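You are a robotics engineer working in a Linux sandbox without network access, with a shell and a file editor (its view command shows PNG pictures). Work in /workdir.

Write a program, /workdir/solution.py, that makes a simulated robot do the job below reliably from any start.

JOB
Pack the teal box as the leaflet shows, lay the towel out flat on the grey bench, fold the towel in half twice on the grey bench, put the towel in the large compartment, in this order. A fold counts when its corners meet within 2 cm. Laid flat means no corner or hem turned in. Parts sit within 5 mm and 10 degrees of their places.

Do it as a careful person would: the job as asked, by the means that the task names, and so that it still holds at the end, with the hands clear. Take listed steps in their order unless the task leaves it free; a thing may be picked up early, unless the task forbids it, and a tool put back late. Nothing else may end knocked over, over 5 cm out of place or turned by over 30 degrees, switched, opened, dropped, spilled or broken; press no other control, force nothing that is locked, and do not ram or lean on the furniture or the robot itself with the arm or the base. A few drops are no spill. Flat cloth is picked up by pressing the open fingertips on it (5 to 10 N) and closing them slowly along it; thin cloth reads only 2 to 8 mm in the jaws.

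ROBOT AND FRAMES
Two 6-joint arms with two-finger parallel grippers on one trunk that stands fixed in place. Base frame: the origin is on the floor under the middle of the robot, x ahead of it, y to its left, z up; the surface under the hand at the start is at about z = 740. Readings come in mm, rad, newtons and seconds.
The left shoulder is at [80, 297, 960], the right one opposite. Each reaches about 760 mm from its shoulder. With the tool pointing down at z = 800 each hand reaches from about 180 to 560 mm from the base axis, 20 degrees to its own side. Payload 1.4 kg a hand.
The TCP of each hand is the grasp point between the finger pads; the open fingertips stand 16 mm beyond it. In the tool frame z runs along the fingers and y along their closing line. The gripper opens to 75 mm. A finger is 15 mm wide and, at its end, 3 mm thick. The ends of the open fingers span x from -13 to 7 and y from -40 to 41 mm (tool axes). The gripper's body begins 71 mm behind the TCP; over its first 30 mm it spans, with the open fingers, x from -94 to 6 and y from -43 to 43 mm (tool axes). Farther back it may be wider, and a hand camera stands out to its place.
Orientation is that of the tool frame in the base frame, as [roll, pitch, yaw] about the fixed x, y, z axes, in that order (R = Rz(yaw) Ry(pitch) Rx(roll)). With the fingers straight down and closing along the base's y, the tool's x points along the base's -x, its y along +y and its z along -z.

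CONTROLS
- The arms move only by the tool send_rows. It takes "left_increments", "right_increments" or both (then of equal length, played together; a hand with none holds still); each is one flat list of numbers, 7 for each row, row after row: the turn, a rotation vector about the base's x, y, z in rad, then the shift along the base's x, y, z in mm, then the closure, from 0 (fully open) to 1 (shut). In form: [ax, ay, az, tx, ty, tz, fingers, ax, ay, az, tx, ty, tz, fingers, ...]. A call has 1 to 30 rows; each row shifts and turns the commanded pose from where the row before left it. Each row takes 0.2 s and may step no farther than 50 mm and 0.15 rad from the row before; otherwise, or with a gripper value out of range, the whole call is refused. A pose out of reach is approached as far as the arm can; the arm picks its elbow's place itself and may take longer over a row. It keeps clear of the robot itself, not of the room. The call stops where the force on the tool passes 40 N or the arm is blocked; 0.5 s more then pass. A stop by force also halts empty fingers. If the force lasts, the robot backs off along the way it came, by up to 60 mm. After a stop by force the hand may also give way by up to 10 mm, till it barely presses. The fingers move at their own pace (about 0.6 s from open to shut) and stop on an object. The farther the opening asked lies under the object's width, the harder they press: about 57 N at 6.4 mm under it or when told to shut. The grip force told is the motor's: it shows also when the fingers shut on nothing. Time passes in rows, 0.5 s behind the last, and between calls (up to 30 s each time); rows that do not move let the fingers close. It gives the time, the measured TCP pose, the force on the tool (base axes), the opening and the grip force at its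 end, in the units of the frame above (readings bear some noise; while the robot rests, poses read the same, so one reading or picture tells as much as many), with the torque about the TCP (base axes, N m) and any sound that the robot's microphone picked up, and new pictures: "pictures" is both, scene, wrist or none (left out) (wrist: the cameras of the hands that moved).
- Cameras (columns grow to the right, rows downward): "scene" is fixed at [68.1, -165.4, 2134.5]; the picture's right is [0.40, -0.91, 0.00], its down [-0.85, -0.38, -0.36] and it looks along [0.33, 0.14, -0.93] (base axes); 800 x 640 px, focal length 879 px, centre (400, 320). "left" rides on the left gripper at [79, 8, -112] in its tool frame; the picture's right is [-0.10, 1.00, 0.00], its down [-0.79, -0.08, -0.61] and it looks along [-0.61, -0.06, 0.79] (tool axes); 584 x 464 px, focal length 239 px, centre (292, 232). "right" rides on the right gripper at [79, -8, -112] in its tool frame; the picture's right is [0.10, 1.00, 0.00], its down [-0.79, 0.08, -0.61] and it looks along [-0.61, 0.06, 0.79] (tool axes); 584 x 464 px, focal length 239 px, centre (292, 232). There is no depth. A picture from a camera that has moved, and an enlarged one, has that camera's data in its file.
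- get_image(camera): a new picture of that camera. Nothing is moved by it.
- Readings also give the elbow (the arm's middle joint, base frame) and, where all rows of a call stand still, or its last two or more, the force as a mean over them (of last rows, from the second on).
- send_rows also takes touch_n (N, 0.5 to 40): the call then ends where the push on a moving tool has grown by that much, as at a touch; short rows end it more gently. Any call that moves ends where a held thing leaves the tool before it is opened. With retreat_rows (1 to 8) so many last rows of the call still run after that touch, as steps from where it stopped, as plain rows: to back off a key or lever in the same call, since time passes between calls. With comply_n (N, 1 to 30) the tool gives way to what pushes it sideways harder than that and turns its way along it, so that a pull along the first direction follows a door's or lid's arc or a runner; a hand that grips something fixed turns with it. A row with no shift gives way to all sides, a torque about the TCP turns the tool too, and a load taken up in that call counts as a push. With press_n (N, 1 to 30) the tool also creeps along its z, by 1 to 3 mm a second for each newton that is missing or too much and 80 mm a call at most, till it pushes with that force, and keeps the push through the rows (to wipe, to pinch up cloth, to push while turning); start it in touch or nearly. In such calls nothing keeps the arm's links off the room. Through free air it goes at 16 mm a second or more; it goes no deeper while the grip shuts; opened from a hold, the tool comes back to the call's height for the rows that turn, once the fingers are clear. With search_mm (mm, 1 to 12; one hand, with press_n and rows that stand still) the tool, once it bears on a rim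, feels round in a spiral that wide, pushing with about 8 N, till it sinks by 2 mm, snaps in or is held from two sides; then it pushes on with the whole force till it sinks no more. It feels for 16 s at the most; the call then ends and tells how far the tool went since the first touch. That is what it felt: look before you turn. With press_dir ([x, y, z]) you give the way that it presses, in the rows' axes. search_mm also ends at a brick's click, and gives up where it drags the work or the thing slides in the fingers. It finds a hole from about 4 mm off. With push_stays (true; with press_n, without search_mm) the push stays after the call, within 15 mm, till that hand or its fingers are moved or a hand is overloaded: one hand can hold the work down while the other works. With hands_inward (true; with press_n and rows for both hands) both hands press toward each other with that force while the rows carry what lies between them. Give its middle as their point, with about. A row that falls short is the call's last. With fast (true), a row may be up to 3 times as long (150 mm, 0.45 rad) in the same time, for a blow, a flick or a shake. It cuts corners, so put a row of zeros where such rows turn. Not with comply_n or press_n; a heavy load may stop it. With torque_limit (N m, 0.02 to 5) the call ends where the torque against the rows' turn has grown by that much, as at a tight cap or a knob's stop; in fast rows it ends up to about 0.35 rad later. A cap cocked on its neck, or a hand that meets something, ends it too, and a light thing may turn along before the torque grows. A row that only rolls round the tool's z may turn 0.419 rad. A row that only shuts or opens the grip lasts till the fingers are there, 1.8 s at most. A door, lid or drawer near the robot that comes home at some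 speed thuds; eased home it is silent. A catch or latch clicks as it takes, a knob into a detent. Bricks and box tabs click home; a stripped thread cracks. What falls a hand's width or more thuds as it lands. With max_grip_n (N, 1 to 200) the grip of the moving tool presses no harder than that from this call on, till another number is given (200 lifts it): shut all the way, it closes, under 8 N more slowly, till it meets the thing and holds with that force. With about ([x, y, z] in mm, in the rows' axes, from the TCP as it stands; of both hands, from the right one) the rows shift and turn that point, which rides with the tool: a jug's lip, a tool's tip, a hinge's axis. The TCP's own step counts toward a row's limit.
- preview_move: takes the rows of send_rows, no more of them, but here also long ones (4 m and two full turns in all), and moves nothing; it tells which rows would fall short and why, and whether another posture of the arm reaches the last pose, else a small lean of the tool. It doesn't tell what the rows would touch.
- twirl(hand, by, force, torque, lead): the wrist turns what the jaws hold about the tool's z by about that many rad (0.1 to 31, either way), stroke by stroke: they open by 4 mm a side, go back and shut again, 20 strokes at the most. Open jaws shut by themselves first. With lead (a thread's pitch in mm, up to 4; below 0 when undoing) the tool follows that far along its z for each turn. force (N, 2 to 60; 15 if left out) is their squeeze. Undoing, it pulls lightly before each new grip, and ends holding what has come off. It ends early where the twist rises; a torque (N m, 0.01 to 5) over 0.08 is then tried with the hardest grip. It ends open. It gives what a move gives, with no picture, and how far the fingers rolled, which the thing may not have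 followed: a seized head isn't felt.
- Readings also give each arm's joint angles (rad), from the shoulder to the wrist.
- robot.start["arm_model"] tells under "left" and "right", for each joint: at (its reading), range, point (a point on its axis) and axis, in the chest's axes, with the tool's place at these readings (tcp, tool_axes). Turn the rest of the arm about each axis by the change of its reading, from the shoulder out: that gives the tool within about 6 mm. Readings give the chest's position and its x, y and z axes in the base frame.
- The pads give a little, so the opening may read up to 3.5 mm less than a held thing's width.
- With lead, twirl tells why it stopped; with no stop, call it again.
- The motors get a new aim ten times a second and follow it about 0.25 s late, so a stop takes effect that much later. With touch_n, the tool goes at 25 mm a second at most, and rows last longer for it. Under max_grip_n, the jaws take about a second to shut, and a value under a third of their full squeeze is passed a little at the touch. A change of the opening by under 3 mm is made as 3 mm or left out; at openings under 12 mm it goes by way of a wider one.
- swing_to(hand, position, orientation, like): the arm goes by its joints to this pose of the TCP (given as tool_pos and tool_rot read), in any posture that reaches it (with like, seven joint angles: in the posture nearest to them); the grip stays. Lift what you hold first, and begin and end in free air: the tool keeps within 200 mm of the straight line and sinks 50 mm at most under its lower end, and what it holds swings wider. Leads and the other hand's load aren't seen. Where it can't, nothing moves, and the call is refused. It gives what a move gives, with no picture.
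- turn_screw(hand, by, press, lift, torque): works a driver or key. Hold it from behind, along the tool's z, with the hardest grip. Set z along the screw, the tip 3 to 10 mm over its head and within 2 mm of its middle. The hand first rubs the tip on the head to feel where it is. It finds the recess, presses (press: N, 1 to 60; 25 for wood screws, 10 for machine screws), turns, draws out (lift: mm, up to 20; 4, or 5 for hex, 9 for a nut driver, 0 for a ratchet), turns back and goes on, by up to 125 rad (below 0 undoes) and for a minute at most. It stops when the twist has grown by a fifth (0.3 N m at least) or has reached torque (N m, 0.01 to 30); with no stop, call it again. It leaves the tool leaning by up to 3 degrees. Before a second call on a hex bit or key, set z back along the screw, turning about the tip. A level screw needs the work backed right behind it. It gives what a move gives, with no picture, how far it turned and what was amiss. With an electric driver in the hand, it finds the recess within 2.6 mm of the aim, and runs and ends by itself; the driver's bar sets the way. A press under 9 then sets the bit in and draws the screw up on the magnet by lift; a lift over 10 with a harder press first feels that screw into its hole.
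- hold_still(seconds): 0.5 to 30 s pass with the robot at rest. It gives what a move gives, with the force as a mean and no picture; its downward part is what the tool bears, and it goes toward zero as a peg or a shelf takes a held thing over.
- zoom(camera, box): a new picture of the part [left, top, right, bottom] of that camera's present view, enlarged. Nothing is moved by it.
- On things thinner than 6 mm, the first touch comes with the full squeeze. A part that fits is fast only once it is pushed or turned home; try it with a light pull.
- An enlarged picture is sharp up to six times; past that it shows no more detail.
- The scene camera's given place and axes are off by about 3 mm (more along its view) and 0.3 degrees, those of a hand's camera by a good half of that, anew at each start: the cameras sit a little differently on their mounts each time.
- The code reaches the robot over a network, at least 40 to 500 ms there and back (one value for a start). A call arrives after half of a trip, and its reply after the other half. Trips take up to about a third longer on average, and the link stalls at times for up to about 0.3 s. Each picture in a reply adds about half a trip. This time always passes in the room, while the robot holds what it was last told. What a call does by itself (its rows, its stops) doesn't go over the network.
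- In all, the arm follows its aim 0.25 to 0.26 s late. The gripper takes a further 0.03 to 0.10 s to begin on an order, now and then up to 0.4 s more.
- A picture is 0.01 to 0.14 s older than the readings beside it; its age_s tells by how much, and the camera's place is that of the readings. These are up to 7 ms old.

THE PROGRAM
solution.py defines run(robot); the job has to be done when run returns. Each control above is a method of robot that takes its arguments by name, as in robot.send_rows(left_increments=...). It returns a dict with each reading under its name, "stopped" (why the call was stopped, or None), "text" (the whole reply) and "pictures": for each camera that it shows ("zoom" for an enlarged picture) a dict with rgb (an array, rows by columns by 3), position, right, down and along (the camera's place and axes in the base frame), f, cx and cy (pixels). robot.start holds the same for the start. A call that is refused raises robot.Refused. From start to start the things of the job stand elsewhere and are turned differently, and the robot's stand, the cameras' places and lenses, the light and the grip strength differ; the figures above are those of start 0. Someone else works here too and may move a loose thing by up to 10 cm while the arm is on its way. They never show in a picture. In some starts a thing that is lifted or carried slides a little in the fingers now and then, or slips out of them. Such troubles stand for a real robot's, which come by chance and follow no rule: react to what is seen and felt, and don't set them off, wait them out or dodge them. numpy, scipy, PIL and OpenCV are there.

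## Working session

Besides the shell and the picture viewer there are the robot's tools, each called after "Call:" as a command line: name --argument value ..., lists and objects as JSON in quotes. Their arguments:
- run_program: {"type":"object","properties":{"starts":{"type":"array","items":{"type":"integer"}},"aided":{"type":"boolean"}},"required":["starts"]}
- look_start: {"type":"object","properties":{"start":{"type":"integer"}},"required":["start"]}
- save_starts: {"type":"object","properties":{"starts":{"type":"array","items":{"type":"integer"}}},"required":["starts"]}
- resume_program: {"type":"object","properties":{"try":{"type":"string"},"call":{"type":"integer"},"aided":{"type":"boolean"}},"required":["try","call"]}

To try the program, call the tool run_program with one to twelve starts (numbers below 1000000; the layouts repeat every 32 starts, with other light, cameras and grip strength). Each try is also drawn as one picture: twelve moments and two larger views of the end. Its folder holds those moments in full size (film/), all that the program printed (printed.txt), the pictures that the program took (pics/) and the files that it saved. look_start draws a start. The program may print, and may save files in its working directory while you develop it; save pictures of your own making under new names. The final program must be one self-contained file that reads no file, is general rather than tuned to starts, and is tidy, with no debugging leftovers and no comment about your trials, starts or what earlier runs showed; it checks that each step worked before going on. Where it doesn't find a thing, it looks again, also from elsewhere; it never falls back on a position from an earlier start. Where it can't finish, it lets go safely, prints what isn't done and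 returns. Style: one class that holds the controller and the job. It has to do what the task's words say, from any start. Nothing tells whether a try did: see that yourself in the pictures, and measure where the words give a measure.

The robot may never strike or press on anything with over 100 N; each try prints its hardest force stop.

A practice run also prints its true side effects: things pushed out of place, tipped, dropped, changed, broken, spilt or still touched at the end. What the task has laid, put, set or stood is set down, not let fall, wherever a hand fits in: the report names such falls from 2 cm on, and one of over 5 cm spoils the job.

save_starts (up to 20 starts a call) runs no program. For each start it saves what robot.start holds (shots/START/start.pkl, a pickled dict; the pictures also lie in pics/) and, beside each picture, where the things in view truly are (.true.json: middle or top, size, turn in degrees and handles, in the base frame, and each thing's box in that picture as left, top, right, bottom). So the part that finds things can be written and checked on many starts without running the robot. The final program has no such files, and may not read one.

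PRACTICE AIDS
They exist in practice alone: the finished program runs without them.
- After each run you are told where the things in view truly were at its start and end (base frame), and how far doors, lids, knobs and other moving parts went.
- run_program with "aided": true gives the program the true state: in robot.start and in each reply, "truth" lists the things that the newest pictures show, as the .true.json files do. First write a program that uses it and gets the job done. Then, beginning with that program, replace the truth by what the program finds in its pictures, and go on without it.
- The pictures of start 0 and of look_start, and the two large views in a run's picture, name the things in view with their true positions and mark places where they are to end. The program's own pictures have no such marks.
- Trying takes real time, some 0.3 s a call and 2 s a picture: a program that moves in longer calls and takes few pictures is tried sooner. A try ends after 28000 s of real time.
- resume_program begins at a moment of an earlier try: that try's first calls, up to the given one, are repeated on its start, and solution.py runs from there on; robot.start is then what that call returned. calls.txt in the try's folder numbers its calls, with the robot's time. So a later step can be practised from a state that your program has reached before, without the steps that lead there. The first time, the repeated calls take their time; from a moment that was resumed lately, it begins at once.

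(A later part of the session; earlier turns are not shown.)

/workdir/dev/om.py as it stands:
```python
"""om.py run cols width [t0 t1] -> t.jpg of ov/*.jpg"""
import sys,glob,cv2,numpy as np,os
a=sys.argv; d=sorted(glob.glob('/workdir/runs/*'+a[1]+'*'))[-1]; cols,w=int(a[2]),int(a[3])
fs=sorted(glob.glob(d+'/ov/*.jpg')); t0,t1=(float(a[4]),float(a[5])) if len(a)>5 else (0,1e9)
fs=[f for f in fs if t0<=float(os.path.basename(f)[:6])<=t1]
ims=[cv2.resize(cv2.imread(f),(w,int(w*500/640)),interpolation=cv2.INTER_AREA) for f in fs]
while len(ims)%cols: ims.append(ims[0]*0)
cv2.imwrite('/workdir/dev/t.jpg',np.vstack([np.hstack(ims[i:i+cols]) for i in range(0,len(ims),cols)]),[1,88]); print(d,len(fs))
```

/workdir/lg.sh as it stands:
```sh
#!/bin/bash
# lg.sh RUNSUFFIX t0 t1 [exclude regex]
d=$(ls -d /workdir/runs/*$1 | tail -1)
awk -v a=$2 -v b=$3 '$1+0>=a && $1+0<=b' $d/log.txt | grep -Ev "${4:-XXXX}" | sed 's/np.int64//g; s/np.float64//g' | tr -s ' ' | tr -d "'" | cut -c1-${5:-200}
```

```bash
cd /workdir; wc -l src/*.py; cat src/a_head.py src/e_ctl.py src/h_towel.py src/z_run.py
```

```text
   56 src/a_head.py
  292 src/b_geom.py
  309 src/c_vis.py
  115 src/d_plan.py
  201 src/e_ctl.py
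  253 src/f_see.py
  225 src/g_pack.py
   60 src/h_towel.py
   14 src/z_run.py
 1525 total
"""Pack the bath gift box, then lay out, fold and stow the towel.

Lengths are in mm and angles in rad. A pose is a 4 x 4 matrix in the base frame, as the scene
camera sees it. The arms' readings are corrected with what the hand cameras see of the box.
"""
import contextlib
import itertools
from types import SimpleNamespace as Record

import cv2
import numpy as np

DEG = np.pi / 180
UP = np.array([0.0, 0.0, 1.0])
HANDS = ('left', 'right')
BENCH = 740.0

# The robot.
OPEN, GRIP_FORCE = 75.0, {'inlay': 22.0, 'bottle': 35.0, 'soap': 35.0}
FRICTION_LAG = np.array([0.3, 1.25, 0.9, 0.85, 0.85, 0.75]) * DEG
JOINT_GIVE = np.array([0.4, 0.07, 0.04, 0.04, 0.2, 0.15])
GIVE_RANGE = np.array([0.35, 3.0, 3.0, 3.0, 0.9, 0.9]) * DEG
STEADY = np.array([0.05, 0.06, 0.07, 0.1, 0.12, 0.2]) * DEG
PLATE_FRONT, PLATE_SIDE, PLATE_BOTTOM, PLATE_TOP = 157.0, 432.0, 795.0, 856.0
FINGER_OUTLINE = [(7, 16, 3), (-7, 16, 3), (7, 4, 5), (-13, 4, 5), (7, -10, 8), (-21, -10, 8),
                  (7, -25, 11), (-31, -25, 11), (7, -40, 14), (-45, -40, 14), (7, -55, 18),
                  (-66, -55, 18)]
HOVER, TRAVEL_HEIGHT, SPARE = 70.0, 885.0, 14.0
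TIP = np.array([0.0, 0.0, 16.0])
# How far off the joint readings, the arm's base and the hand camera's mount may be.
ARM_DOUBT = np.r_[np.array([0.7, 0.7, 1.0, 3.0, 3.0, 3.0]) * DEG, 8, 8, 6, 1.7, 1.7, 1.7]

# The map of the bench.
MAP_CORNER, MAP_CELL, MAP_SHAPE = np.array([60.0, -750.0]), 2.5, (320, 600)

# The gift set. In the box's and the inlay's frame x points to the far wall and y to the left.
BOX_SIZE, WALL, FLOOR = (302.0, 206.0, 36.0), 3.0, 4.0
DIVIDER_X, SMALL_X, LARGE_X = 53.5, 101.5, -48.0
SIZES = {'inlay': (90.0, 197.0, 20.0), 'bottle': (26.0, 26.0, 64.0), 'soap': (24.0, 42.0, 44.0)}
BAND = 4.5
HOLE_SIZES = {'bottle': (29.0, 29.0), 'soap': (27.0, 45.0)}
LEAFLET = {
    'red': ('bottle', 21.5, -70.5),
    'green': ('bottle', 21.5, -23.5),
    'blue': ('bottle', 21.5, 23.5),
    'orange': ('bottle', 21.5, 70.5),
    'cream': ('soap', -21.5, -63.0),
    'pink': ('soap', -21.5, 0.0),
    'purple': ('soap', -21.5, 63.0),
}
# Colours as log(red / green), log(blue / green), once the picture is white-balanced.
COLOURS = {
    'red': (0.68, 0.08), 'green': (-0.46, -0.24), 'blue': (-0.24, 0.47), 'orange': (0.58, -0.5),
    'cream': (0.065, -0.16), 'pink': (0.4, 0.15), 'purple': (0.41, 0.68), 'gold': (0.17, -0.7),
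    'teal': (-0.8, 0.05), 'towel': (0.49, 0.21),
}


class Setback(Exception):
    """A step did not go as meant; the job looks at the bench again and goes on from there."""


class GiftPacker:
    def __init__(self, robot):
        self.robot, start = robot, robot.start
        self.things = {name: new_thing(name, name) for name in ('box', 'inlay')}
        self.things.update({name: new_thing(name, entry[0]) for name, entry in LEAFLET.items()})
        self.box, self.inlay = self.things['box'], self.things['inlay']
        self.scene, self.scene_lift = make_view(start['pictures']['scene']), 0.0
        self.cloth, self.ground = np.zeros((2, *MAP_SHAPE), bool)
        self.arms = {}
        for hand in HANDS:
            arm = measure_arm(start['arm_model'][hand], np.array(start['chest position']))
            vars(arm).update(hand=hand, errors=np.zeros(12), doubt=np.diag(ARM_DOUBT ** 2),
                             residual=pose(), lag=FRICTION_LAG.copy(), opening=OPEN, held=None)
            self.arms[hand] = arm
        self.read(start)
        for hand, arm in self.arms.items():
            arm.command = arm.q
            camera = make_view(start['pictures'][hand]).pose
            arm.mount = np.linalg.inv(forward(arm, arm.q)) @ camera

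    # ------------------------------------------------------------ moving

    def read(self, reply):
        self.reply = reply
        for hand, arm in self.arms.items():
            roll, pitch, yaw = reply[hand + '_tool_rot']
            turn = rotation(UP * yaw) @ rotation((0, pitch, 0)) @ rotation((roll, 0, 0))
            arm.q = inverse(arm, pose(reply[hand + '_tool_pos'], turn))
            arm.width = reply[hand + '_width']

    @staticmethod
    def modelled_tool(arm, errors):
        q = arm.q + errors[:6] - give(arm.command - arm.q)
        return shifted(forward(arm, q), errors[6:9])

    def tool(self, arm):
        """Where the tool truly is."""
        return self.modelled_tool(arm, arm.errors) @ arm.residual

    def anchor(self, arm):
        """Make the commanded pose known again, by commanding the pose that is read."""
        arm.command = arm.q
        with contextlib.suppress(self.robot.Refused):
            self.read(self.robot.swing_to(
                hand=arm.hand, position=self.reply[arm.hand + '_tool_pos'],
                orientation=self.reply[arm.hand + '_tool_rot'],
                like=self.reply[arm.hand + '_joint angles']))

    @staticmethod
    def commands(arm, path):
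        """Joint commands that run ahead of a path of true poses by what friction holds back."""
        q, commands = arm.q, []
        lead = np.clip(arm.command - q, -arm.lag - DEG, arm.lag + DEG)
        for wanted in joints_for(arm, np.array(path) @ np.linalg.inv(arm.residual)):
            step = wanted + give(lead) - q
            moving = np.abs(step) > STEADY
            loaded = lead * np.sign(step) > 0.5 * arm.lag
            far = np.minimum(np.abs(step) / (3 * DEG), 1)
            fresh = np.sign(step) * arm.lag * (0.85 + 0.15 * far)
            lead = lead + moving * np.where(loaded, far, 1) * (fresh - lead)
            q = np.where(moving, wanted + give(lead), q)
            commands.append(within_limits(arm, q + lead))
        return commands

    def rows(self, commands, rest=0):
        """The increments for each hand that play these joint commands together."""
        count = max(len(steps) for steps in commands.values())
        rows = {hand: [] for hand in commands}
        for i in range(count + rest):
            pairs = {}
            for hand, steps in commands.items():
                arm = self.arms[hand]
                steps = [arm.command, *steps]
                pairs[hand] = [forward(arm, steps[min(k, len(steps) - 1)]) for k in (i, i + 1)]
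            ways = {hand: gap(after, before) for hand, (before, after) in pairs.items()}
            parts = 1 + int(max(max(np.linalg.norm(way[:3]) / 0.148, np.linalg.norm(way[3:]) / 49.5)
                                for way in ways.values()))
            for hand, way in ways.items():
                rows[hand] += [[*way / parts, 1 - self.arms[hand].opening / OPEN]] * parts
        return {hand: np.array(listed) for hand, listed in rows.items()}

    def play(self, commands, rest, options):
        """Send the joint commands; returns whether all of them were played."""
        rows = self.rows(commands, rest)
        for first in range(0, max(len(listed) for listed in rows.values()), 30):
            self.read(self.robot.send_rows(
                **{hand + '_increments': listed[first:first + 30].ravel().tolist()
                   for hand, listed in rows.items()}, **options))
            stopped = self.reply['stopped']
            if stopped or any('reach' in key for key in self.reply):
                self.note('halt', stopped, [v for k, v in self.reply.items() if 'reach' in k])  #dbg
                for hand in commands:
                    self.anchor(self.arms[hand])
                if stopped:
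                    raise Setback(f'the arm was stopped: {stopped}')
                return False
        return True

    def drive(self, commands, rest=0, **options):
        """Play joint commands; where the arm falls a little short of one, go on with the next."""
        before = {hand: self.arms[hand].q for hand in commands}
        for _ in range(5):
            if self.play(commands, rest, options):
                break
            away = {hand: [np.linalg.norm(forward(self.arms[hand], q)[:3, 3]
                                          - forward(self.arms[hand], self.arms[hand].q)[:3, 3])
                           for q in steps] for hand, steps in commands.items()}
            if all(distances[-1] < 15 for distances in away.values()):
                return
            commands = {hand: steps[min(np.argmin(away[hand]) + 2, len(steps) - 1):]
                        for hand, steps in commands.items()}
        else:
            raise Setback('the arm does not reach that far')
        for hand, steps in commands.items():
            arm = self.arms[hand]
            last = steps[-1] - (steps[-3] if len(steps) > 2 else before[hand])
            arm.command = steps[-1]
            lead = (arm.command - arm.q) * np.sign(last)
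            sound = (np.abs(last) > DEG) & (np.abs(arm.q - before[hand]) > 3 * DEG) & (rest > 0)
            arm.lag += 0.15 * sound * np.clip(lead - arm.lag, -0.4 * DEG, 0.4 * DEG)

    def move(self, paths, rest=1, **options):
        """Take the tools along paths of true poses, given by hand."""
        self.drive({hand: self.commands(self.arms[hand], path) for hand, path in paths.items()},
                   rest, **options)

    def set_fingers(self, openings, rest=0, **options):
        for hand, opening in openings.items():
            self.arms[hand].opening = float(np.clip(opening, 0, OPEN))
        self.drive({hand: [self.arms[hand].command] for hand in openings}, rest, **options)

    def glide(self, arm, target, step=12.0):
        self.move({arm.hand: line(self.tool(arm), target, step)})

    def approach(self, arm, target, tolerance, point=(0, 0, 0), back=12 * UP, tries=4):
        """Come down until a point that rides with the tool is right over its place.

        Friction makes the tool miss alike each time, so it comes again, aiming off by that much.
        Returns this offset.
        """
        offset = np.zeros(3)
        for attempt in range(tries):
            if attempt:
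                self.move({arm.hand: line(self.tool(arm), shifted(target, offset + back), 8)}, 0)
            self.glide(arm, shifted(target, offset), 6)
            error = transform(target, point) - transform(self.tool(arm), point)
            self.note('approach', error)  #dbg
            offset = offset + 0.6 * error
            if np.linalg.norm(error * (1, 1, 0.4)) < tolerance:
                break
        return offset

    def route(self, arm, target, start=None):
        """A path to the target that rises first, crosses above the things and then comes down."""
        start = self.tool(arm) if start is None else start
        ends = [shifted(end, UP * max(TRAVEL_HEIGHT - end[2, 3], 0)) for end in (start, target)]
        a, b = joints_for(arm, ends)
        path, last = line(start, ends[0], 25), ends[0]
        for share in np.linspace(0, 1, 120)[1:-1]:
            tool = shifted(forward(arm, a + share * (b - a) + arm.errors[:6]), arm.errors[6:9])
            tool[2, 3] = max(tool[2, 3], TRAVEL_HEIGHT)
            tool[0, 3] = min(tool[0, 3], max(ends[0][0, 3], ends[1][0, 3], 450))
            if len(line(last, tool, 36, 0.105)) > 1:
                path.append(last := tool)
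        return path + [ends[1]] + line(ends[1], target, 20)

    def travel(self, targets):
        for hand in targets:
            self.arms[hand].residual = pose()
        self.move({hand: self.route(self.arms[hand], target) for hand, target in targets.items()})

    def park(self, hands=HANDS):
        """Swing the arms out to the sides, clear of the scene camera's view of the work."""
        targets = {}
        for hand in hands:
            arm = self.arms[hand]
            yaw = np.sign(arm.base[1]) * 75 * DEG
            spot = transform(level_pose(*arm.base[:2], 0, yaw), (300, 0, 960))
            if np.linalg.norm(self.tool(arm)[:3, 3] - spot) > 60:
                targets[hand] = tool_pose(spot, yaw, 10 * DEG)
        if targets:
            self.travel(targets)

    def feasible(self, arm, path):
        """Whether the robot itself finds every pose of the path in reach."""
        poses = [forward(arm, within_limits(arm, q)) for q in [arm.command, *joints_for(arm, path)]]
        rows = [value for before, after in zip(poses, poses[1:])
                for value in (*gap(after, before), 1 - arm.opening / OPEN)]
        reply = self.robot.preview_move(**{arm.hand + '_increments': [float(v) for v in rows]})
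        self.note('preview', reply['text'][:400])  #dbg
        return 'fall short' not in reply['text']

    def note(self, *words):  #dbg
        with open('log.txt', 'a') as f:  #dbg
            print(f"{self.reply['t']:.0f}", *[np.round(w, 2) if isinstance(w, (np.ndarray, float, np.floating)) or (isinstance(w, list) and w and isinstance(w[0], float)) else w for w in words], file=f)  #dbg

    # ------------------------------------------------------------ handling cloth

    def work_area(self):
        """The free part of the bench beside the box: near, far, right and left limit."""
        x, y = self.box.pose[:2, 3]
        return max(x - 175, PLATE_FRONT + 40), x + 215, y - 680, y - 125

    def hand_pose(self, arm, tip, yaw=None, freedom=90):
        """A pose in reach with the fingertips at tip, near the heading yaw and leaning little."""
        radial = heading(tip - arm.base)
        yaw = radial if yaw is None else yaw
        most = np.interp(tip[2], (BENCH + 10, BENCH + 90), (55, 100))
        ways = np.array(list(itertools.product(range(-freedom, freedom + 1, 10), np.arange(0, most, 5))))
        tools = np.array([tool_pose(tip, yaw + turn * DEG, tilt * DEG) for turn, tilt in ways])
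        tools = tools @ pose(-TIP)
        q = joints_for(arm, tools)
        cost = ((ways[:, 0] / 30) ** 2 + (ways[:, 1] / 45) ** 2 + (q[:, 4] - np.pi / 2) ** 2 * 2
                + (q[:, 5] / 2) ** 2 + np.maximum(12 - slack(arm, q) / DEG, 0) ** 2 / 12)
        return tools[cost.argmin()]

    def tip(self, arm):
        return transform(self.tool(arm), TIP)

    def carry(self, ways, step=25.0, rest=1, **options):
        """Take the fingertips through the given places (point, heading), the hands in step."""
        tools = {hand: [self.tool(self.arms[hand])] + [self.hand_pose(self.arms[hand], np.array(tip, float), yaw, 40)
                                                       for tip, yaw in way] for hand, way in ways.items()}
        paths = {hand: [] for hand in ways}
        for legs in zip(*(zip(listed, listed[1:]) for listed in tools.values())):
            count = max(len(line(start, end, step)) for start, end in legs)
            for hand, (start, end) in zip(ways, legs):
                start, end = start @ pose(TIP), end @ pose(TIP)
                paths[hand] += [nudged(start, gap(end, start) * (i + 1) / count) @ pose(-TIP)
                                for i in range(count)]
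        self.move(paths, rest, **options)

    def press(self, arm, openings, force=7.0):
        """Press the fingertips on the bench while the fingers go through these openings."""
        rows = [value for opening in openings for value in (0, 0, 0, 0, 0, 0, 1 - opening / OPEN)]
        self.read(self.robot.send_rows(**{arm.hand + '_increments': rows}, press_n=force,
                                       press_dir=[0, 0, -1], max_grip_n=200))
        self.note('press', arm.hand, self.tip(arm), arm.width, self.reply[arm.hand + '_ft_force'], self.reply['stopped'])  #dbg
        arm.opening = openings[-1]

    def pinch(self, arm, spot, yaw, opening=40.0, height=10.0):
        arm.opening = opening
        target = self.hand_pose(arm, np.r_[spot[:2], BENCH + 3], yaw)
        self.travel({arm.hand: shifted(target, UP * (height + 30))})
        self.approach(arm, shifted(target, UP * height), 4.0, tries=2)
        self.note('pinch', arm.hand, spot, heading(-target[:, 0]) / DEG, np.arccos(-target[2, 2]) / DEG)  #dbg
        self.press(arm, [opening] * (8 + int(height / 3)))
        self.press(arm, list(np.linspace(opening, 0, 9)) + [0, 0])
        self.anchor(arm)

    def release(self, arms, opening=40.0):
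        for arm in arms:
            arm.opening = opening
        self.set_fingers({arm.hand: opening for arm in arms}, 2)
        self.move({arm.hand: line(self.tool(arm), shifted(self.tool(arm), UP * 70), 12) for arm in arms})


def run(robot):
    np.set_printoptions(precision=2, suppress=True, linewidth=200)  #dbg
    job = GiftPacker(robot)
    try:
        for arm in job.arms.values():
            job.anchor(arm)
        job.pack()
    except Exception as e:  #dbg
        import traceback; job.note(traceback.format_exc()); print(repr(e), traceback.extract_tb(e.__traceback__)[-1])  #dbg
    finally:
        import pickle  #dbg
        pickle.dump({k: v for k, v in vars(job).items() if k not in ('robot', 'reply', 'scene')}, open('state.pkl', 'wb'))  #dbg
```

Call:
resume_program --try "025_start0" --call 390 --aided true

```text
start 0: the program ran to its end; ended at 892 s after 42 calls; force stops 0; side effects: none; picture: runs/026_start0/film.png
truly, at the start (base frame, mm): foam inlay middle [635.0, 134.0, 750.0], turned 85.0 degrees; orange lotion bottle middle [376.0, 214.0, 772.0], turned 136.0 degrees; blue lotion bottle middle [534.0, 235.0, 772.0], turned -24.0 degrees; green lotion bottle middle [272.0, 22.0, 772.0], turned -104.0 degrees; red lotion bottle middle [483.0, 174.0, 772.0], turned 137.0 degrees; purple wrapped soap middle [333.0, 145.0, 762.0], turned 62.0 degrees; pink wrapped soap middle [491.0, 114.0, 762.0], turned 138.0 degrees; cream wrapped soap middle [290.0, 210.0, 762.0], turned 22.0 degrees; towel middle [428.0, -43.0, 762.0], its own corners [[413.0, 33.0, 766.0], [473.0, -33.0, 743.0], [455.0, 34.0, 743.0], [333.0, -156.0, 744.0]], 27% lying open; grey bench top [595.0, -230.0, 740.0], turned -90.0 degrees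; large compartment top [392.0, 380.0, 744.0], turned -90.0 degrees; teal box middle [440.0, 380.0, 758.0], turned -90.0 degrees; pink sample box middle [445.0, 605.0, 748.0], turned 0.0 degrees; white mailer right inner wall middle [310.0, 621.0, 741.0], turned to 0.0 degrees (shut 90.0, open 0.0)
truly, at the end (base frame, mm): foam inlay middle [538.0, 378.0, 754.0], turned -90.0 degrees; orange lotion bottle middle [559.0, 448.0, 776.0], turned 106.0 degrees; blue lotion bottle middle [560.0, 403.0, 776.0], turned -8.0 degrees; green lotion bottle middle [558.0, 354.0, 776.0], turned 15.0 degrees; red lotion bottle middle [558.0, 308.0, 776.0], turned -177.0 degrees; purple wrapped soap middle [516.0, 441.0, 766.0], turned 90.0 degrees; pink wrapped soap middle [517.0, 378.0, 766.0], turned 90.0 degrees; cream wrapped soap middle [516.0, 315.0, 766.0], turned 90.0 degrees; towel middle [465.0, -59.0, 753.0], its own corners [[424.0, -76.0, 781.0], [564.0, -148.0, 743.0], [576.0, -143.0, 760.0], [402.0, -105.0, 743.0]], 34% lying open; grey bench top [595.0, -230.0, 740.0], turned -90.0 degrees; large compartment top [390.0, 379.0, 744.0], turned -90.0 degrees; white mailer right inner wall middle [310.0, 621.0, 741.0], turned to 0.0 degrees (shut 90.0, open 0.0); white mailer right wall top middle [310.0, 655.0, 741.0], turned to 0.0 degrees (shut 90.0, open 0.0); white mailer right outer wall middle [310.0, 690.0, 741.0], turned to -0.0 degrees (shut 90.0, open 0.0); white mailer right back ear middle [396.0, 700.0, 741.0], turned to 0.0 degrees (shut 90.0, open 0.0); pink sample box middle [445.0, 605.0, 748.0], turned 0.0 degrees
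truly, parts that move: white mailer right inner wall turns from 90 (shut) to 0 (open) degrees: 0 at the start, 0 to 0 on the way, 0 at the end; white mailer right front ear turns from 90 (shut) to 0 (open) degrees: -0 at the start, -0 to -0 on the way, -0 at the end; white mailer right wall top turns from 90 (shut) to 0 (open) degrees: 0 at the start, 0 to 0 on the way, 0 at the end; white mailer right outer wall turns from 90 (shut) to 0 (open) degrees: -0 at the start, -0 to -0 on the way, -0 at the end; white mailer front wall turns from 90 (shut) to 0 (open) degrees: 0 at the start, 0 to 0 on the way, 0 at the end; white mailer right back ear turns from 90 (shut) to 0 (open) degrees: 0 at the start, 0 to 0 on the way, 0 at the end
```

```bash
cd /workdir; ./lg.sh 026_start0 0 9999 approach; python dev/om.py 026 4 450
```

```text
802 cseen left [274.8 117.4] [-1.5 -2. ]
804 cseen right [ 266.8 -169.6] [-1.5 1. ]
809 press left [289. 102. 742.3] 59.5 [-0.2 1. 7.8] None
809 press right [ 283.7 -155.9 742.4] 60.2 [-1. 1. 8.7] None
822 press left [292.9 102.6 742.7] 4.2 [1. 0.6 7.7] None
822 press right [ 289.8 -161.9 742.3] 7.7 [0.8 0.8 7.7] None
824 TOWEL pinched [[557.0, 125.0, 743.0], [558.0, -173.0, 746.0], [277.0, -160.0, 751.0], [291.0, 115.0, 752.0]] 0.86 762.0 50353
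829 TOWEL z2 [[557.0, 125.0, 743.0], [558.0, -173.0, 746.0], [485.0, -172.0, 818.0], [489.0, 119.0, 820.0]] 0.45 832.0 25584
829 cseen left [554.3 118.6] [-1. 2.2]
829 cseen right [ 552.5 -181.6] [-0.8 -1. ]
835 TOWEL z3 [[557.0, 125.0, 743.0], [558.0, -173.0, 743.0], [540.0, -174.0, 760.0], [540.0, 121.0, 762.0]] 0.42 787.0 33695
835 tips [540.1 100.7 757.8] [ 539.7 -162.6 759.2]
846 TOWEL half [[557.0, 125.0, 743.0], [558.0, -174.0, 743.0], [529.0, -161.0, 775.0], [531.0, 120.0, 763.0]] 0.44 778.0 37304
859 press left [519.5 99.3 745.2] 44.1 [-0.6 -0.7 1.7] None
872 press left [520.2 91.9 742.5] 7.3 [-3.3 0.7 7.4] None
877 TOWEL z1 [[497.0, 22.0, 844.0], [565.0, -160.0, 743.0], [539.0, -151.0, 778.0], [496.0, 4.0, 873.0]] 0.28 873.0 24655
881 TOWEL z2 [[435.0, -45.0, 768.0], [570.0, -150.0, 743.0], [549.0, -151.0, 776.0], [434.0, -58.0, 792.0]] 0.28 795.0 9284
892 TOWEL quarter [[424.0, -76.0, 781.0], [564.0, -148.0, 743.0], [576.0, -143.0, 760.0], [402.0, -105.0, 743.0]] 0.34 792.0 29519
/workdir/runs/026_start0 13
```

View /workdir/dev/t.jpg

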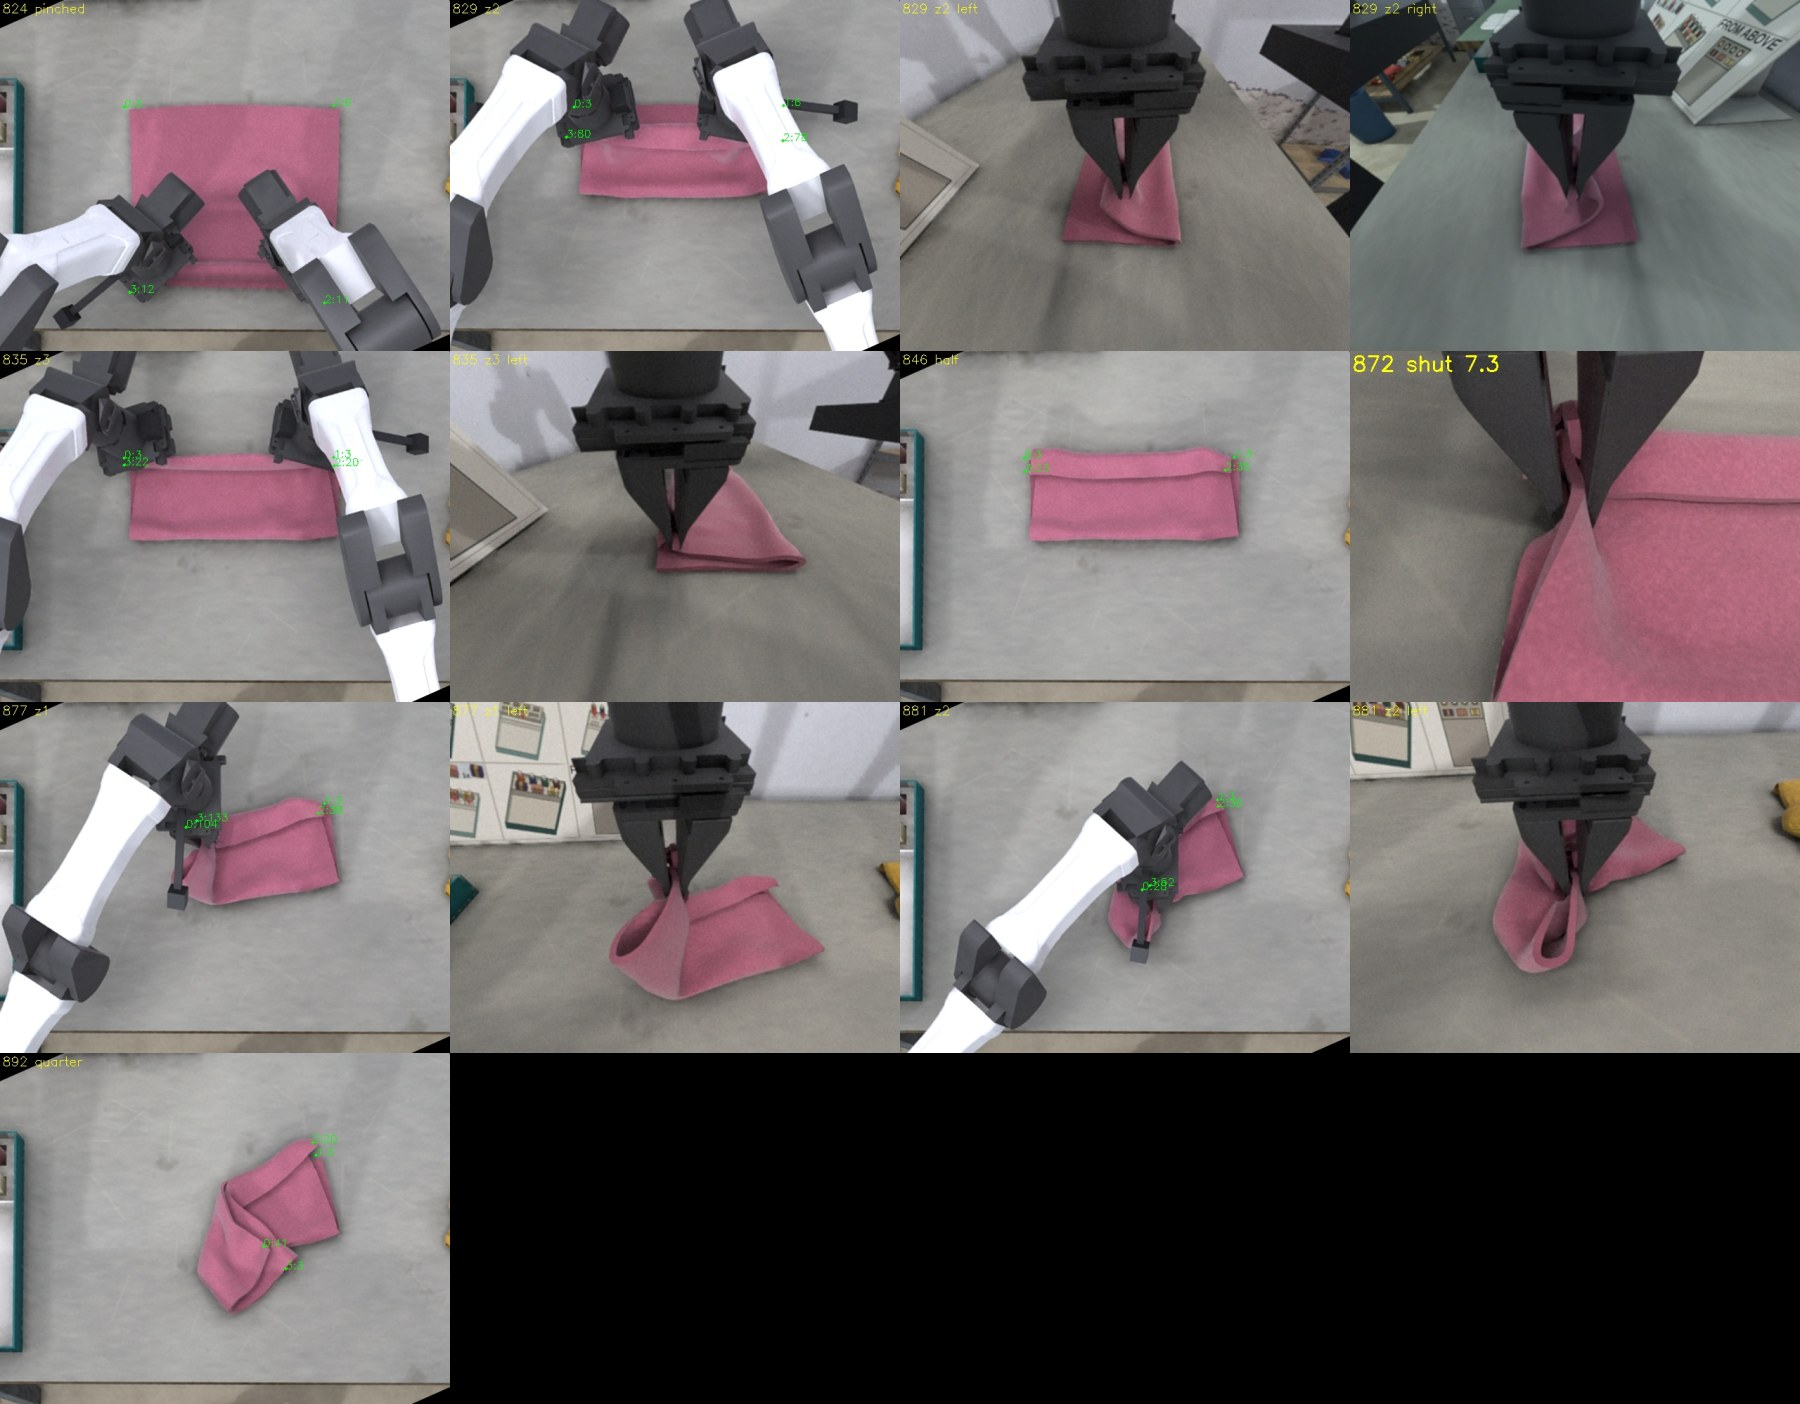

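```bash
cd /workdir; cat dev/x4.py dev/x5.py; cat src/b_geom.py
```

```text
from xb import *
def f(s):
    L,R=s.arms['left'],s.arms['right']; q=s.quad()
    for arm,p in ((L,q[0]),(R,q[1])):
      for k,(inset,op,F,steps) in enumerate([(28,40,7,9),(36,50,7,6),(36,36,10,5),(25,66,7,8),(30,28,5,4)]):
        g,u=s.inward(p,inset); arm.opening=op; target=s.hand_pose(arm,np.r_[g,743],heading(u))
        if k==0: s.travel({arm.hand:shifted(target,UP*50)})
        else: s.glide(arm,shifted(target,UP*50))
        off=s.sight(arm,g); target=shifted(target,-off)
        s.approach(arm,shifted(target,UP*8),3.0,tries=2)
        s.press(arm,[op]*8,F); s.csnap(arm.hand,f'{inset} {op} {F}')
        s.press(arm,list(np.linspace(op,0,steps))[1:]+[0],F); s.anchor(arm); s.csnap(arm.hand,f'shut {arm.width}')
        try:
            s.glide(arm,shifted(s.tool(arm),UP*45+np.r_[u*8,0]),8); s.csnap(arm.hand,f'up {arm.width}')
            s.glide(arm,shifted(target,UP*3),8)
        except Setback: s.csnap(arm.hand,'lost')
        s.set_fingers({arm.hand:op},2); s.glide(arm,shifted(s.tool(arm),UP*30),8)
      s.park()
    s.snap('end')
run=wrapped(f,'023_start0/st_735.pkl')
from xb import *
S=(('left',1),('right',-1))
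def f(s):
    L,R=s.arms['left'],s.arms['right']; n,fa,r,l=s.work_area(); my=(r+l)/2
    def near():
        q=s.quad(); m=np.mean(q,0); return [s.scoop(arm,p,s.inward(p)[1]) for arm,p in ((L,q[0]),(R,q[1]))]
    gs=near(); d=260; x=n+35
    s.carry({h:[((*g,790),-k*.78),((x+200,my+k*d/2,950),-k*.6),((x+320,my+k*d/2,1060),-k*.5)] for (h,k),g in zip(S,gs)})
    s.carry({h:[((x+320,my+k*d/2,1020),-k*.5),((x+140,my+k*d/2,820),-k*.7),((x+30,my+k*d/2,760),-k*.78),((x,my+k*d/2,748),-k*.78)] for h,k in S})
    s.release([L,R],60); s.park(); s.snap('flat')
    gs=near(); x0=n+40
    s.carry({h:[((*g,790),-k*.78),((x0+120,my+k*d/2,950),-k*.78),((x0+60,my+k*d/2,1060),-k*.78),((x0-30,my+k*d/2,1050),-k*.78)] for (h,k),g in zip(S,gs)})
    s.carry({h:[((x0-10,my+k*d/2,1020),-k*.78),((x0+175,my+k*d/2,880),-k*.78)] for h,k in S},15); s.snap('z1')
    s.carry({h:[((x0+140,my+k*d/2,860),-k*.78),((x0+75,my+k*d/2,805),-k*.78)] for h,k in S},15); s.snap('z2',HANDS)
    cs=[s.cseen(s.arms[h],np.array([x0,my+k*150]),unit(np.array([-1.,k])),55) for h,k in S]
    s.carry({h:[((*(c+(30,-k*17)),770),-k*.78),((*(c+(17,-k*17)),753),-k*.78)] for (h,k),c in zip(S,cs)},6); s.snap('z3',['left'])
    s.note('tips',s.tip(L),s.tip(R))
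    s.release([L,R],50); s.park(); s.snap('half')
    q=s.quad(); p=(q[0]+q[2])/2; u=unit((q[1]+q[3])/2-p); yaw=heading(u)+np.pi/2; op=60
    L.opening=op; target=s.hand_pose(L,np.r_[p+u*(op/2-8),743],yaw,0)
    lean=rotation(np.r_[-u[1],u[0],0]*-5*DEG); tip=transform(target,TIP); target=pose(tip,lean@target[:3,:3])@pose(-TIP)
    s.travel({'left':shifted(target,UP*50)}); s.approach(L,shifted(target,UP*14),3,tries=2); s.csnap('left','edge')
    s.shut(L,op); s.csnap('left',f'shut {L.width}')
    g=s.tip(L); y0=my+90; x=g[0]
    s.carry({'left':[((x,g[1]-10,790),0),((x,my,950),0),((x,my,1060),0),((x,y0+30,1050),0)]}); s.snap('hang',['left'])
    s.carry({'left':[((x,y0+10,1015),0),((x,y0-175,875),0)]},15); s.snap('z1')
    s.carry({'left':[((x,y0-140,860),0),((x,y0-75,808),0)]},15); s.snap('z2',['left'])
    pts=s.cseen(L,np.array([x-30,y0]),None,60); ye=np.percentile(pts[:,1],99); s.note('edge',ye)
    s.carry({'left':[((x,ye-35,780),0),((x,ye-20,760),0)]},6)
    s.release([L],50); s.park(); s.snap('quarter')
run=wrapped(f,'023_start0/st_735.pkl')


# ---------------------------------------------------------------- geometry

def unit(v):
    return v / (np.linalg.norm(v, axis=-1, keepdims=True) + 1e-12)


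def rotation(vector):
    return cv2.Rodrigues(np.array(vector, float))[0]


def rotation_vector(matrix):
    axis = (matrix - matrix.T)[[2, 0, 1], [1, 2, 0]] / 2
    cosine = (np.trace(matrix) - 1) / 2
    if cosine < -0.9:
        return cv2.Rodrigues(np.ascontiguousarray(matrix))[0].ravel()
    return unit(axis) * np.arctan2(np.linalg.norm(axis), cosine)


def pose(position=(0, 0, 0), turn=None):
    result = np.eye(4)
    result[:3, 3] = position
    if turn is not None:
        result[:3, :3] = turn
    return result


def level_pose(x, y, z, yaw=0.0):
    return pose((x, y, z), rotation(UP * yaw))


def tool_pose(position, yaw, tilt=0.0):
    """The tool with its fingers down, leaning by tilt toward the heading yaw."""
    return pose(position, rotation(UP * yaw) @ rotation((0, -tilt, 0)) @ np.diag([-1.0, 1, -1]))


def heading(vector):
    return np.arctan2(vector[1], vector[0])


def wrap(angle):
    return (angle + np.pi) % (2 * np.pi) - np.pi


def transform(frame, points):
    return np.asarray(points, float) @ frame[:3, :3].T + frame[:3, 3]


def shifted(frame, shift):
    return pose(frame[:3, 3] + shift, frame[:3, :3])


def nudged(frame, step):
    """The pose turned about its origin by step[:3] and shifted by step[3:], in base axes."""
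    return pose(frame[:3, 3] + step[3:], rotation(step[:3]) @ frame[:3, :3])


def gap(target, frame):
    """The step that nudges frame to target."""
    return np.r_[rotation_vector(target[:3, :3] @ frame[:3, :3].T), target[:3, 3] - frame[:3, 3]]


def line(start, end, step=30.0, turn=0.1):
    """Poses on the straight way from start (left out) to end."""
    way = gap(end, start)
    count = int(np.ceil(max(np.linalg.norm(way[3:]) / step, np.linalg.norm(way[:3]) / turn, 1)))
    return [nudged(start, way * (i + 1) / count) for i in range(count)]


def rectangle(x, y, length, width, z):
    signs = np.array([(-1, -1, 0), (1, -1, 0), (1, 1, 0), (-1, 1, 0)])
    return (x, y, z) + signs * (length / 2, width / 2, 0)


def ring(radius, z, count=24):
    angles = np.arange(count) * 2 * np.pi / count
    return np.c_[radius * np.cos(angles), radius * np.sin(angles), np.full(count, z)]


def block_corners(centre, half):
    return np.array(centre) + np.array(list(itertools.product((-1, 1), repeat=3))) * half


def along_outline(corners, spacing, closed=True):
    """Evenly spaced points on a polygon and its direction at each."""
    corners = np.vstack([corners, corners[:1]]) if closed else np.asarray(corners)
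    sides = np.diff(corners, axis=0)
    ends = np.r_[0, np.cumsum(np.linalg.norm(sides, axis=1))]
    at = np.arange(spacing / 2, ends[-1], spacing)
    side = np.searchsorted(ends, at) - 1
    directions = unit(sides[side])
    return corners[side] + directions * (at - ends[side])[:, None], directions


def jacobian(function, x, step=1e-4):
    """How the pose function(x) is nudged by each element of x."""
    here = function(x)
    return np.array([gap(function(x + step * e), here) / step for e in np.eye(len(x))]).T


# ---------------------------------------------------------------- kinematics

def measure_arm(model, chest):
    """Link lengths and joint ranges out of the robot's own arm model."""
    joints = [0, 1, 3, 4, 5, 6]
    points = np.array(model['point'])[joints] + chest
    axes = unit(np.array(model['axis'])[joints])
    upper, lower = points[2] - points[1], points[3] - points[2]
    wrist = points[4] + axes[4] * ((points[3] - points[4]) @ axes[4])
    return Record(
        base=np.r_[points[0, :2], points[1, 2]],
        side=np.sign(axes[0, 2]),
        limits=np.array(model['range'])[joints],
        lengths=np.linalg.norm([(points[1] - points[0]) * (1, 1, 0), upper, lower,
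                                wrist - points[3]], axis=1),
        straight=model['at'][3] - np.arccos(unit(upper) @ unit(lower)),
        reach=np.array(model['tool_axes']) @ (np.array(model['tcp']) + chest - wrist))


def forward(arm, q):
    """The tool's pose at the joint angles q."""
    out = np.array([np.cos(q[0]), arm.side * np.sin(q[0]), 0])
    pitches = np.array([np.pi / 2, q[1], q[1] + q[2] - arm.straight, q[1] + q[2] + q[3]])
    links = np.outer(np.sin(pitches), out) + np.outer(np.cos(pitches), UP)
    swing, roll = arm.side * (np.pi / 2 - q[4]), arm.side * q[5]
    across = np.array([-out[1], out[0], 0])
    z = links[3] * np.cos(swing) + across * np.sin(swing)
    x0 = out * np.cos(pitches[3]) - UP * np.sin(pitches[3])
    y0 = across * np.cos(swing) - links[3] * np.sin(swing)
    axes = np.array([x0 * np.cos(roll) + y0 * np.sin(roll),
                     y0 * np.cos(roll) - x0 * np.sin(roll), z]).T
    return pose(arm.base + arm.lengths @ links + axes @ arm.reach, axes)


def inverse(arm, tools):
    """Joint angles for one tool pose or an array of them; a straight elbow where out of reach."""
    x, z = tools[..., :3, 0], tools[..., :3, 2]
    wrist = tools[..., :3, 3] - tools[..., :3, :3] @ arm.reach - arm.base
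    yaw = np.arctan2(wrist[..., 1], wrist[..., 0])
    out = np.stack([np.cos(yaw), np.sin(yaw), 0 * yaw], -1)
    swing = np.arcsin(np.clip(np.cross(out, z)[..., 2], -1, 1))
    pitch = np.arctan2((z * out).sum(-1), z[..., 2]) % (2 * np.pi)
    offset, upper, lower, link = arm.lengths
    ahead = np.hypot(wrist[..., 0], wrist[..., 1]) - offset - link * np.sin(pitch)
    above = wrist[..., 2] - link * np.cos(pitch)
    cosine = (ahead ** 2 + above ** 2 - upper ** 2 - lower ** 2) / (2 * upper * lower)
    bend = np.arccos(np.clip(cosine, -1, 1))
    shoulder = (np.arctan2(ahead, above)
                - np.arctan2(lower * np.sin(bend), upper + lower * np.cos(bend)))
    elbow = bend + arm.straight
    x0 = out * np.cos(pitch)[..., None] - UP * np.sin(pitch)[..., None]
    roll = np.arctan2((np.cross(x0, x) * z).sum(-1), (x0 * x).sum(-1))
    return np.stack([arm.side * yaw, shoulder, elbow, pitch - shoulder - elbow,
                     np.pi / 2 - arm.side * swing, arm.side * roll], -1)


def joints_for(arm, tools):
    """Joint readings at which the tool truly has these poses."""
    tools = np.array(tools)
    tools[..., :3, 3] -= arm.errors[6:9]
    return inverse(arm, tools) - arm.errors[:6]


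def give(lead):
    """How far a motor's reading runs ahead of its joint when the command leads by this much."""
    return JOINT_GIVE * np.clip(lead, -GIVE_RANGE, GIVE_RANGE)


def within_limits(arm, q):
    return np.clip(q, arm.limits[:, 0] + 0.01, arm.limits[:, 1] - 0.01)


def slack(arm, q):
    """How far the joints are from their nearest end, or the elbow from being straight."""
    ends = np.minimum(q - arm.limits[:, 0], arm.limits[:, 1] - q).min(-1)
    return np.minimum(ends, (q[..., 2] - arm.straight - 0.2) / 3)


def plate_block():
    """The plate that the arms stand on, as a block (frame, centre, half size)."""
    return (pose(), (0, 0, (PLATE_TOP + PLATE_BOTTOM) / 2),
            (PLATE_FRONT + 3, PLATE_SIDE, (PLATE_TOP - PLATE_BOTTOM) / 2))


def hand_points(opening):
    """Points on the outside of the hand and its camera, in the tool frame."""
    fingers = [(x, side * (opening / 2 + share * thick), z) for x, z, thick in FINGER_OUTLINE
               for side in (-1, 1) for share in (0, 1)]
    body = itertools.product((6, -27, -60, -94), np.linspace(-56, 56, 8), (-71, -105))
    camera = block_corners((86, 0, -121), (15, 22, 15))
    boom = [(x, 0, -118) for x in (25, 45, 65)] + [(86, 0, -100), (104, 0, -121)]
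    wrist = [(-44 + 45 * np.cos(a), 45 * np.sin(a), -165) for a in np.arange(8) * np.pi / 4]
    return np.vstack([fingers, list(body), camera, boom, wrist, [(-135, 0, -175)]])


def hand_blocks(tool, opening):
    """The hand as blocks (frame, centre, half size) that hide things from a camera."""
    fingers = [(tool, (x, side * (opening / 2 + thick), z), (wide, thick + 1, long))
               for x, z, wide, thick, long in ((-2, 4, 10, 3, 13), (-14, -28, 22, 7, 19),
                                               (-43, -59, 50, 12, 12)) for side in (-1, 1)]
    return fingers + [(tool, (-44, 0, -125), (52, 62, 55))]


# ---------------------------------------------------------------- the things' shapes

def new_thing(name, kind, frame=None):
    return Record(name=name, kind=kind, pose=frame, seated=False)


def body_points(kind):
    """Points whose convex hull is the coloured body of a bottle or a soap."""
    if kind == 'bottle':
        return np.vstack([ring(11.5, -32), ring(13, -30), ring(13, 14), ring(9, 19.5)])
    inner = block_corners((0, 0, 0), np.array(SIZES['soap']) / 2 - 2.5)
    directions = [d for d in itertools.product((0, 1), repeat=3) if any(d)]
    return np.vstack([inner + 2.5 * np.sign(inner) * unit(np.array(d)) for d in directions])


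def cap_points():
    return np.vstack([ring(8.5, 20.5), ring(8.5, 30.5), ring(7.3, 32)])


def solid_blocks(thing):
    """A thing as blocks (frame, centre, half size); a part's body comes first."""
    if thing.kind == 'box':
        length, width, height = np.array(BOX_SIZE) / 2
        blocks = [((x, 0, height), (WALL / 2, width, height))
                  for x in (WALL / 2 - length, DIVIDER_X, length - WALL / 2)]
        blocks += [((0, side * (width - WALL / 2), height), (length, WALL / 2, height))
                   for side in (-1, 1)]
        blocks.append(((0, 0, FLOOR / 2), (length, width, FLOOR / 2)))
    elif thing.kind == 'bottle':
        blocks = [((0, 0, -7), (12.5, 12.5, 25)), ((0, 0, 25), (8.5, 8.5, 7))]
    else:
        blocks = [((0, 0, 0), np.array(SIZES[thing.kind]) / 2)]
    return [(thing.pose, centre, half) for centre, half in blocks]


def hidden(points, eye, blocks):
    """Which points the blocks hide from the eye."""
    result = np.zeros(len(points), bool)
    for frame, centre, half in blocks:
        origin = (eye - frame[:3, 3]) @ frame[:3, :3] - centre
        rays = (points - eye) @ frame[:3, :3] + 1e-9
        a, b = (-np.array(half) - origin) / rays, (np.array(half) - origin) / rays
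        enter, leave = np.minimum(a, b).max(1), np.maximum(a, b).min(1)
        result |= (enter < leave) & (leave > 0) & (enter < 0.99)
    return result


def outlines(thing, view):
    """The thing's edges in groups (points, directions, colour), with that colour on their left."""
    def silhouette(corners):
        pixels = project(view, transform(thing.pose, corners)).astype(np.float32)
        hull = cv2.convexHull(pixels, clockwise=True, returnPoints=False).ravel()
        return np.hstack(along_outline(corners[hull], 1.5))

    def lines(polygons, spacing):
        return np.vstack([np.zeros((0, 6))] + [
            np.hstack(along_outline(corners, spacing, len(corners) > 2)) for corners in polygons])

    eye = transform(np.linalg.inv(thing.pose), view.pose[:3, 3])
    if thing.kind == 'box':
        length, width, height = BOX_SIZE
        rim = rectangle(0, 0, length, width, height)
        teal = [rectangle(0, 0, length - 2 * WALL, width - 2 * WALL, height)[::-1]]
        teal += [np.array([a, b]) - UP * height * ((eye - a) @ np.cross(b - a, UP) > 0)
                 for a, b in zip(rim, np.roll(rim, -1, 0))]
        divider = rectangle(DIVIDER_X, 0, WALL, width - 2 * WALL, height)
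        groups = [(lines(teal, 5), 'teal'), (lines([divider], 6), 'white')]
    elif thing.kind == 'inlay':
        length, width, height = SIZES['inlay']
        loops = [rectangle(x, y, *HOLE_SIZES[kind], height / 2)[::-1]
                 for kind, x, y in LEAFLET.values()]
        groups = [(lines(loops + [rectangle(0, 0, length, width, height / 2)], 3.5), 'white')]
    elif thing.kind == 'bottle':
        body, cap = silhouette(body_points('bottle')), silhouette(cap_points())
        free = ~hidden(body[:, :3], eye, [(pose(), (0, 0, 26), (9, 9, 7))])
        beyond = cap[:, :3] + 40 * unit(cap[:, :3] - eye)
        neck = hidden(beyond, eye, [(pose(), (0, 0, -7), (10.5, 10.5, 25))]) & (eye[2] > 20)
        groups = [(body[free], thing.name), (cap[neck] * (1, 1, 1, -1, -1, -1), thing.name)]
    else:
        body, half, band = silhouette(body_points('soap')), np.array(SIZES['soap']) / 2, []
        for axis, side in itertools.product((0, 2), (-1, 1)):
            normal = np.eye(3)[axis] * np.sign(eye[axis])
            if unit(eye - half * normal) @ normal > 0.3:
                run = np.cross(normal, (0, side, 0)) * (half[2 - axis] - 3)
                band.append(half * normal + (0, side * BAND, 0) + np.array([-run, run]))
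        groups = [(body[np.abs(body[:, 1]) > BAND + 3], thing.name), (lines(band, 2.5), 'gold')]
    return [(transform(thing.pose, edges[:, :3]), edges[:, 3:] @ thing.pose[:3, :3].T, colour)
            for edges, colour in groups]
```

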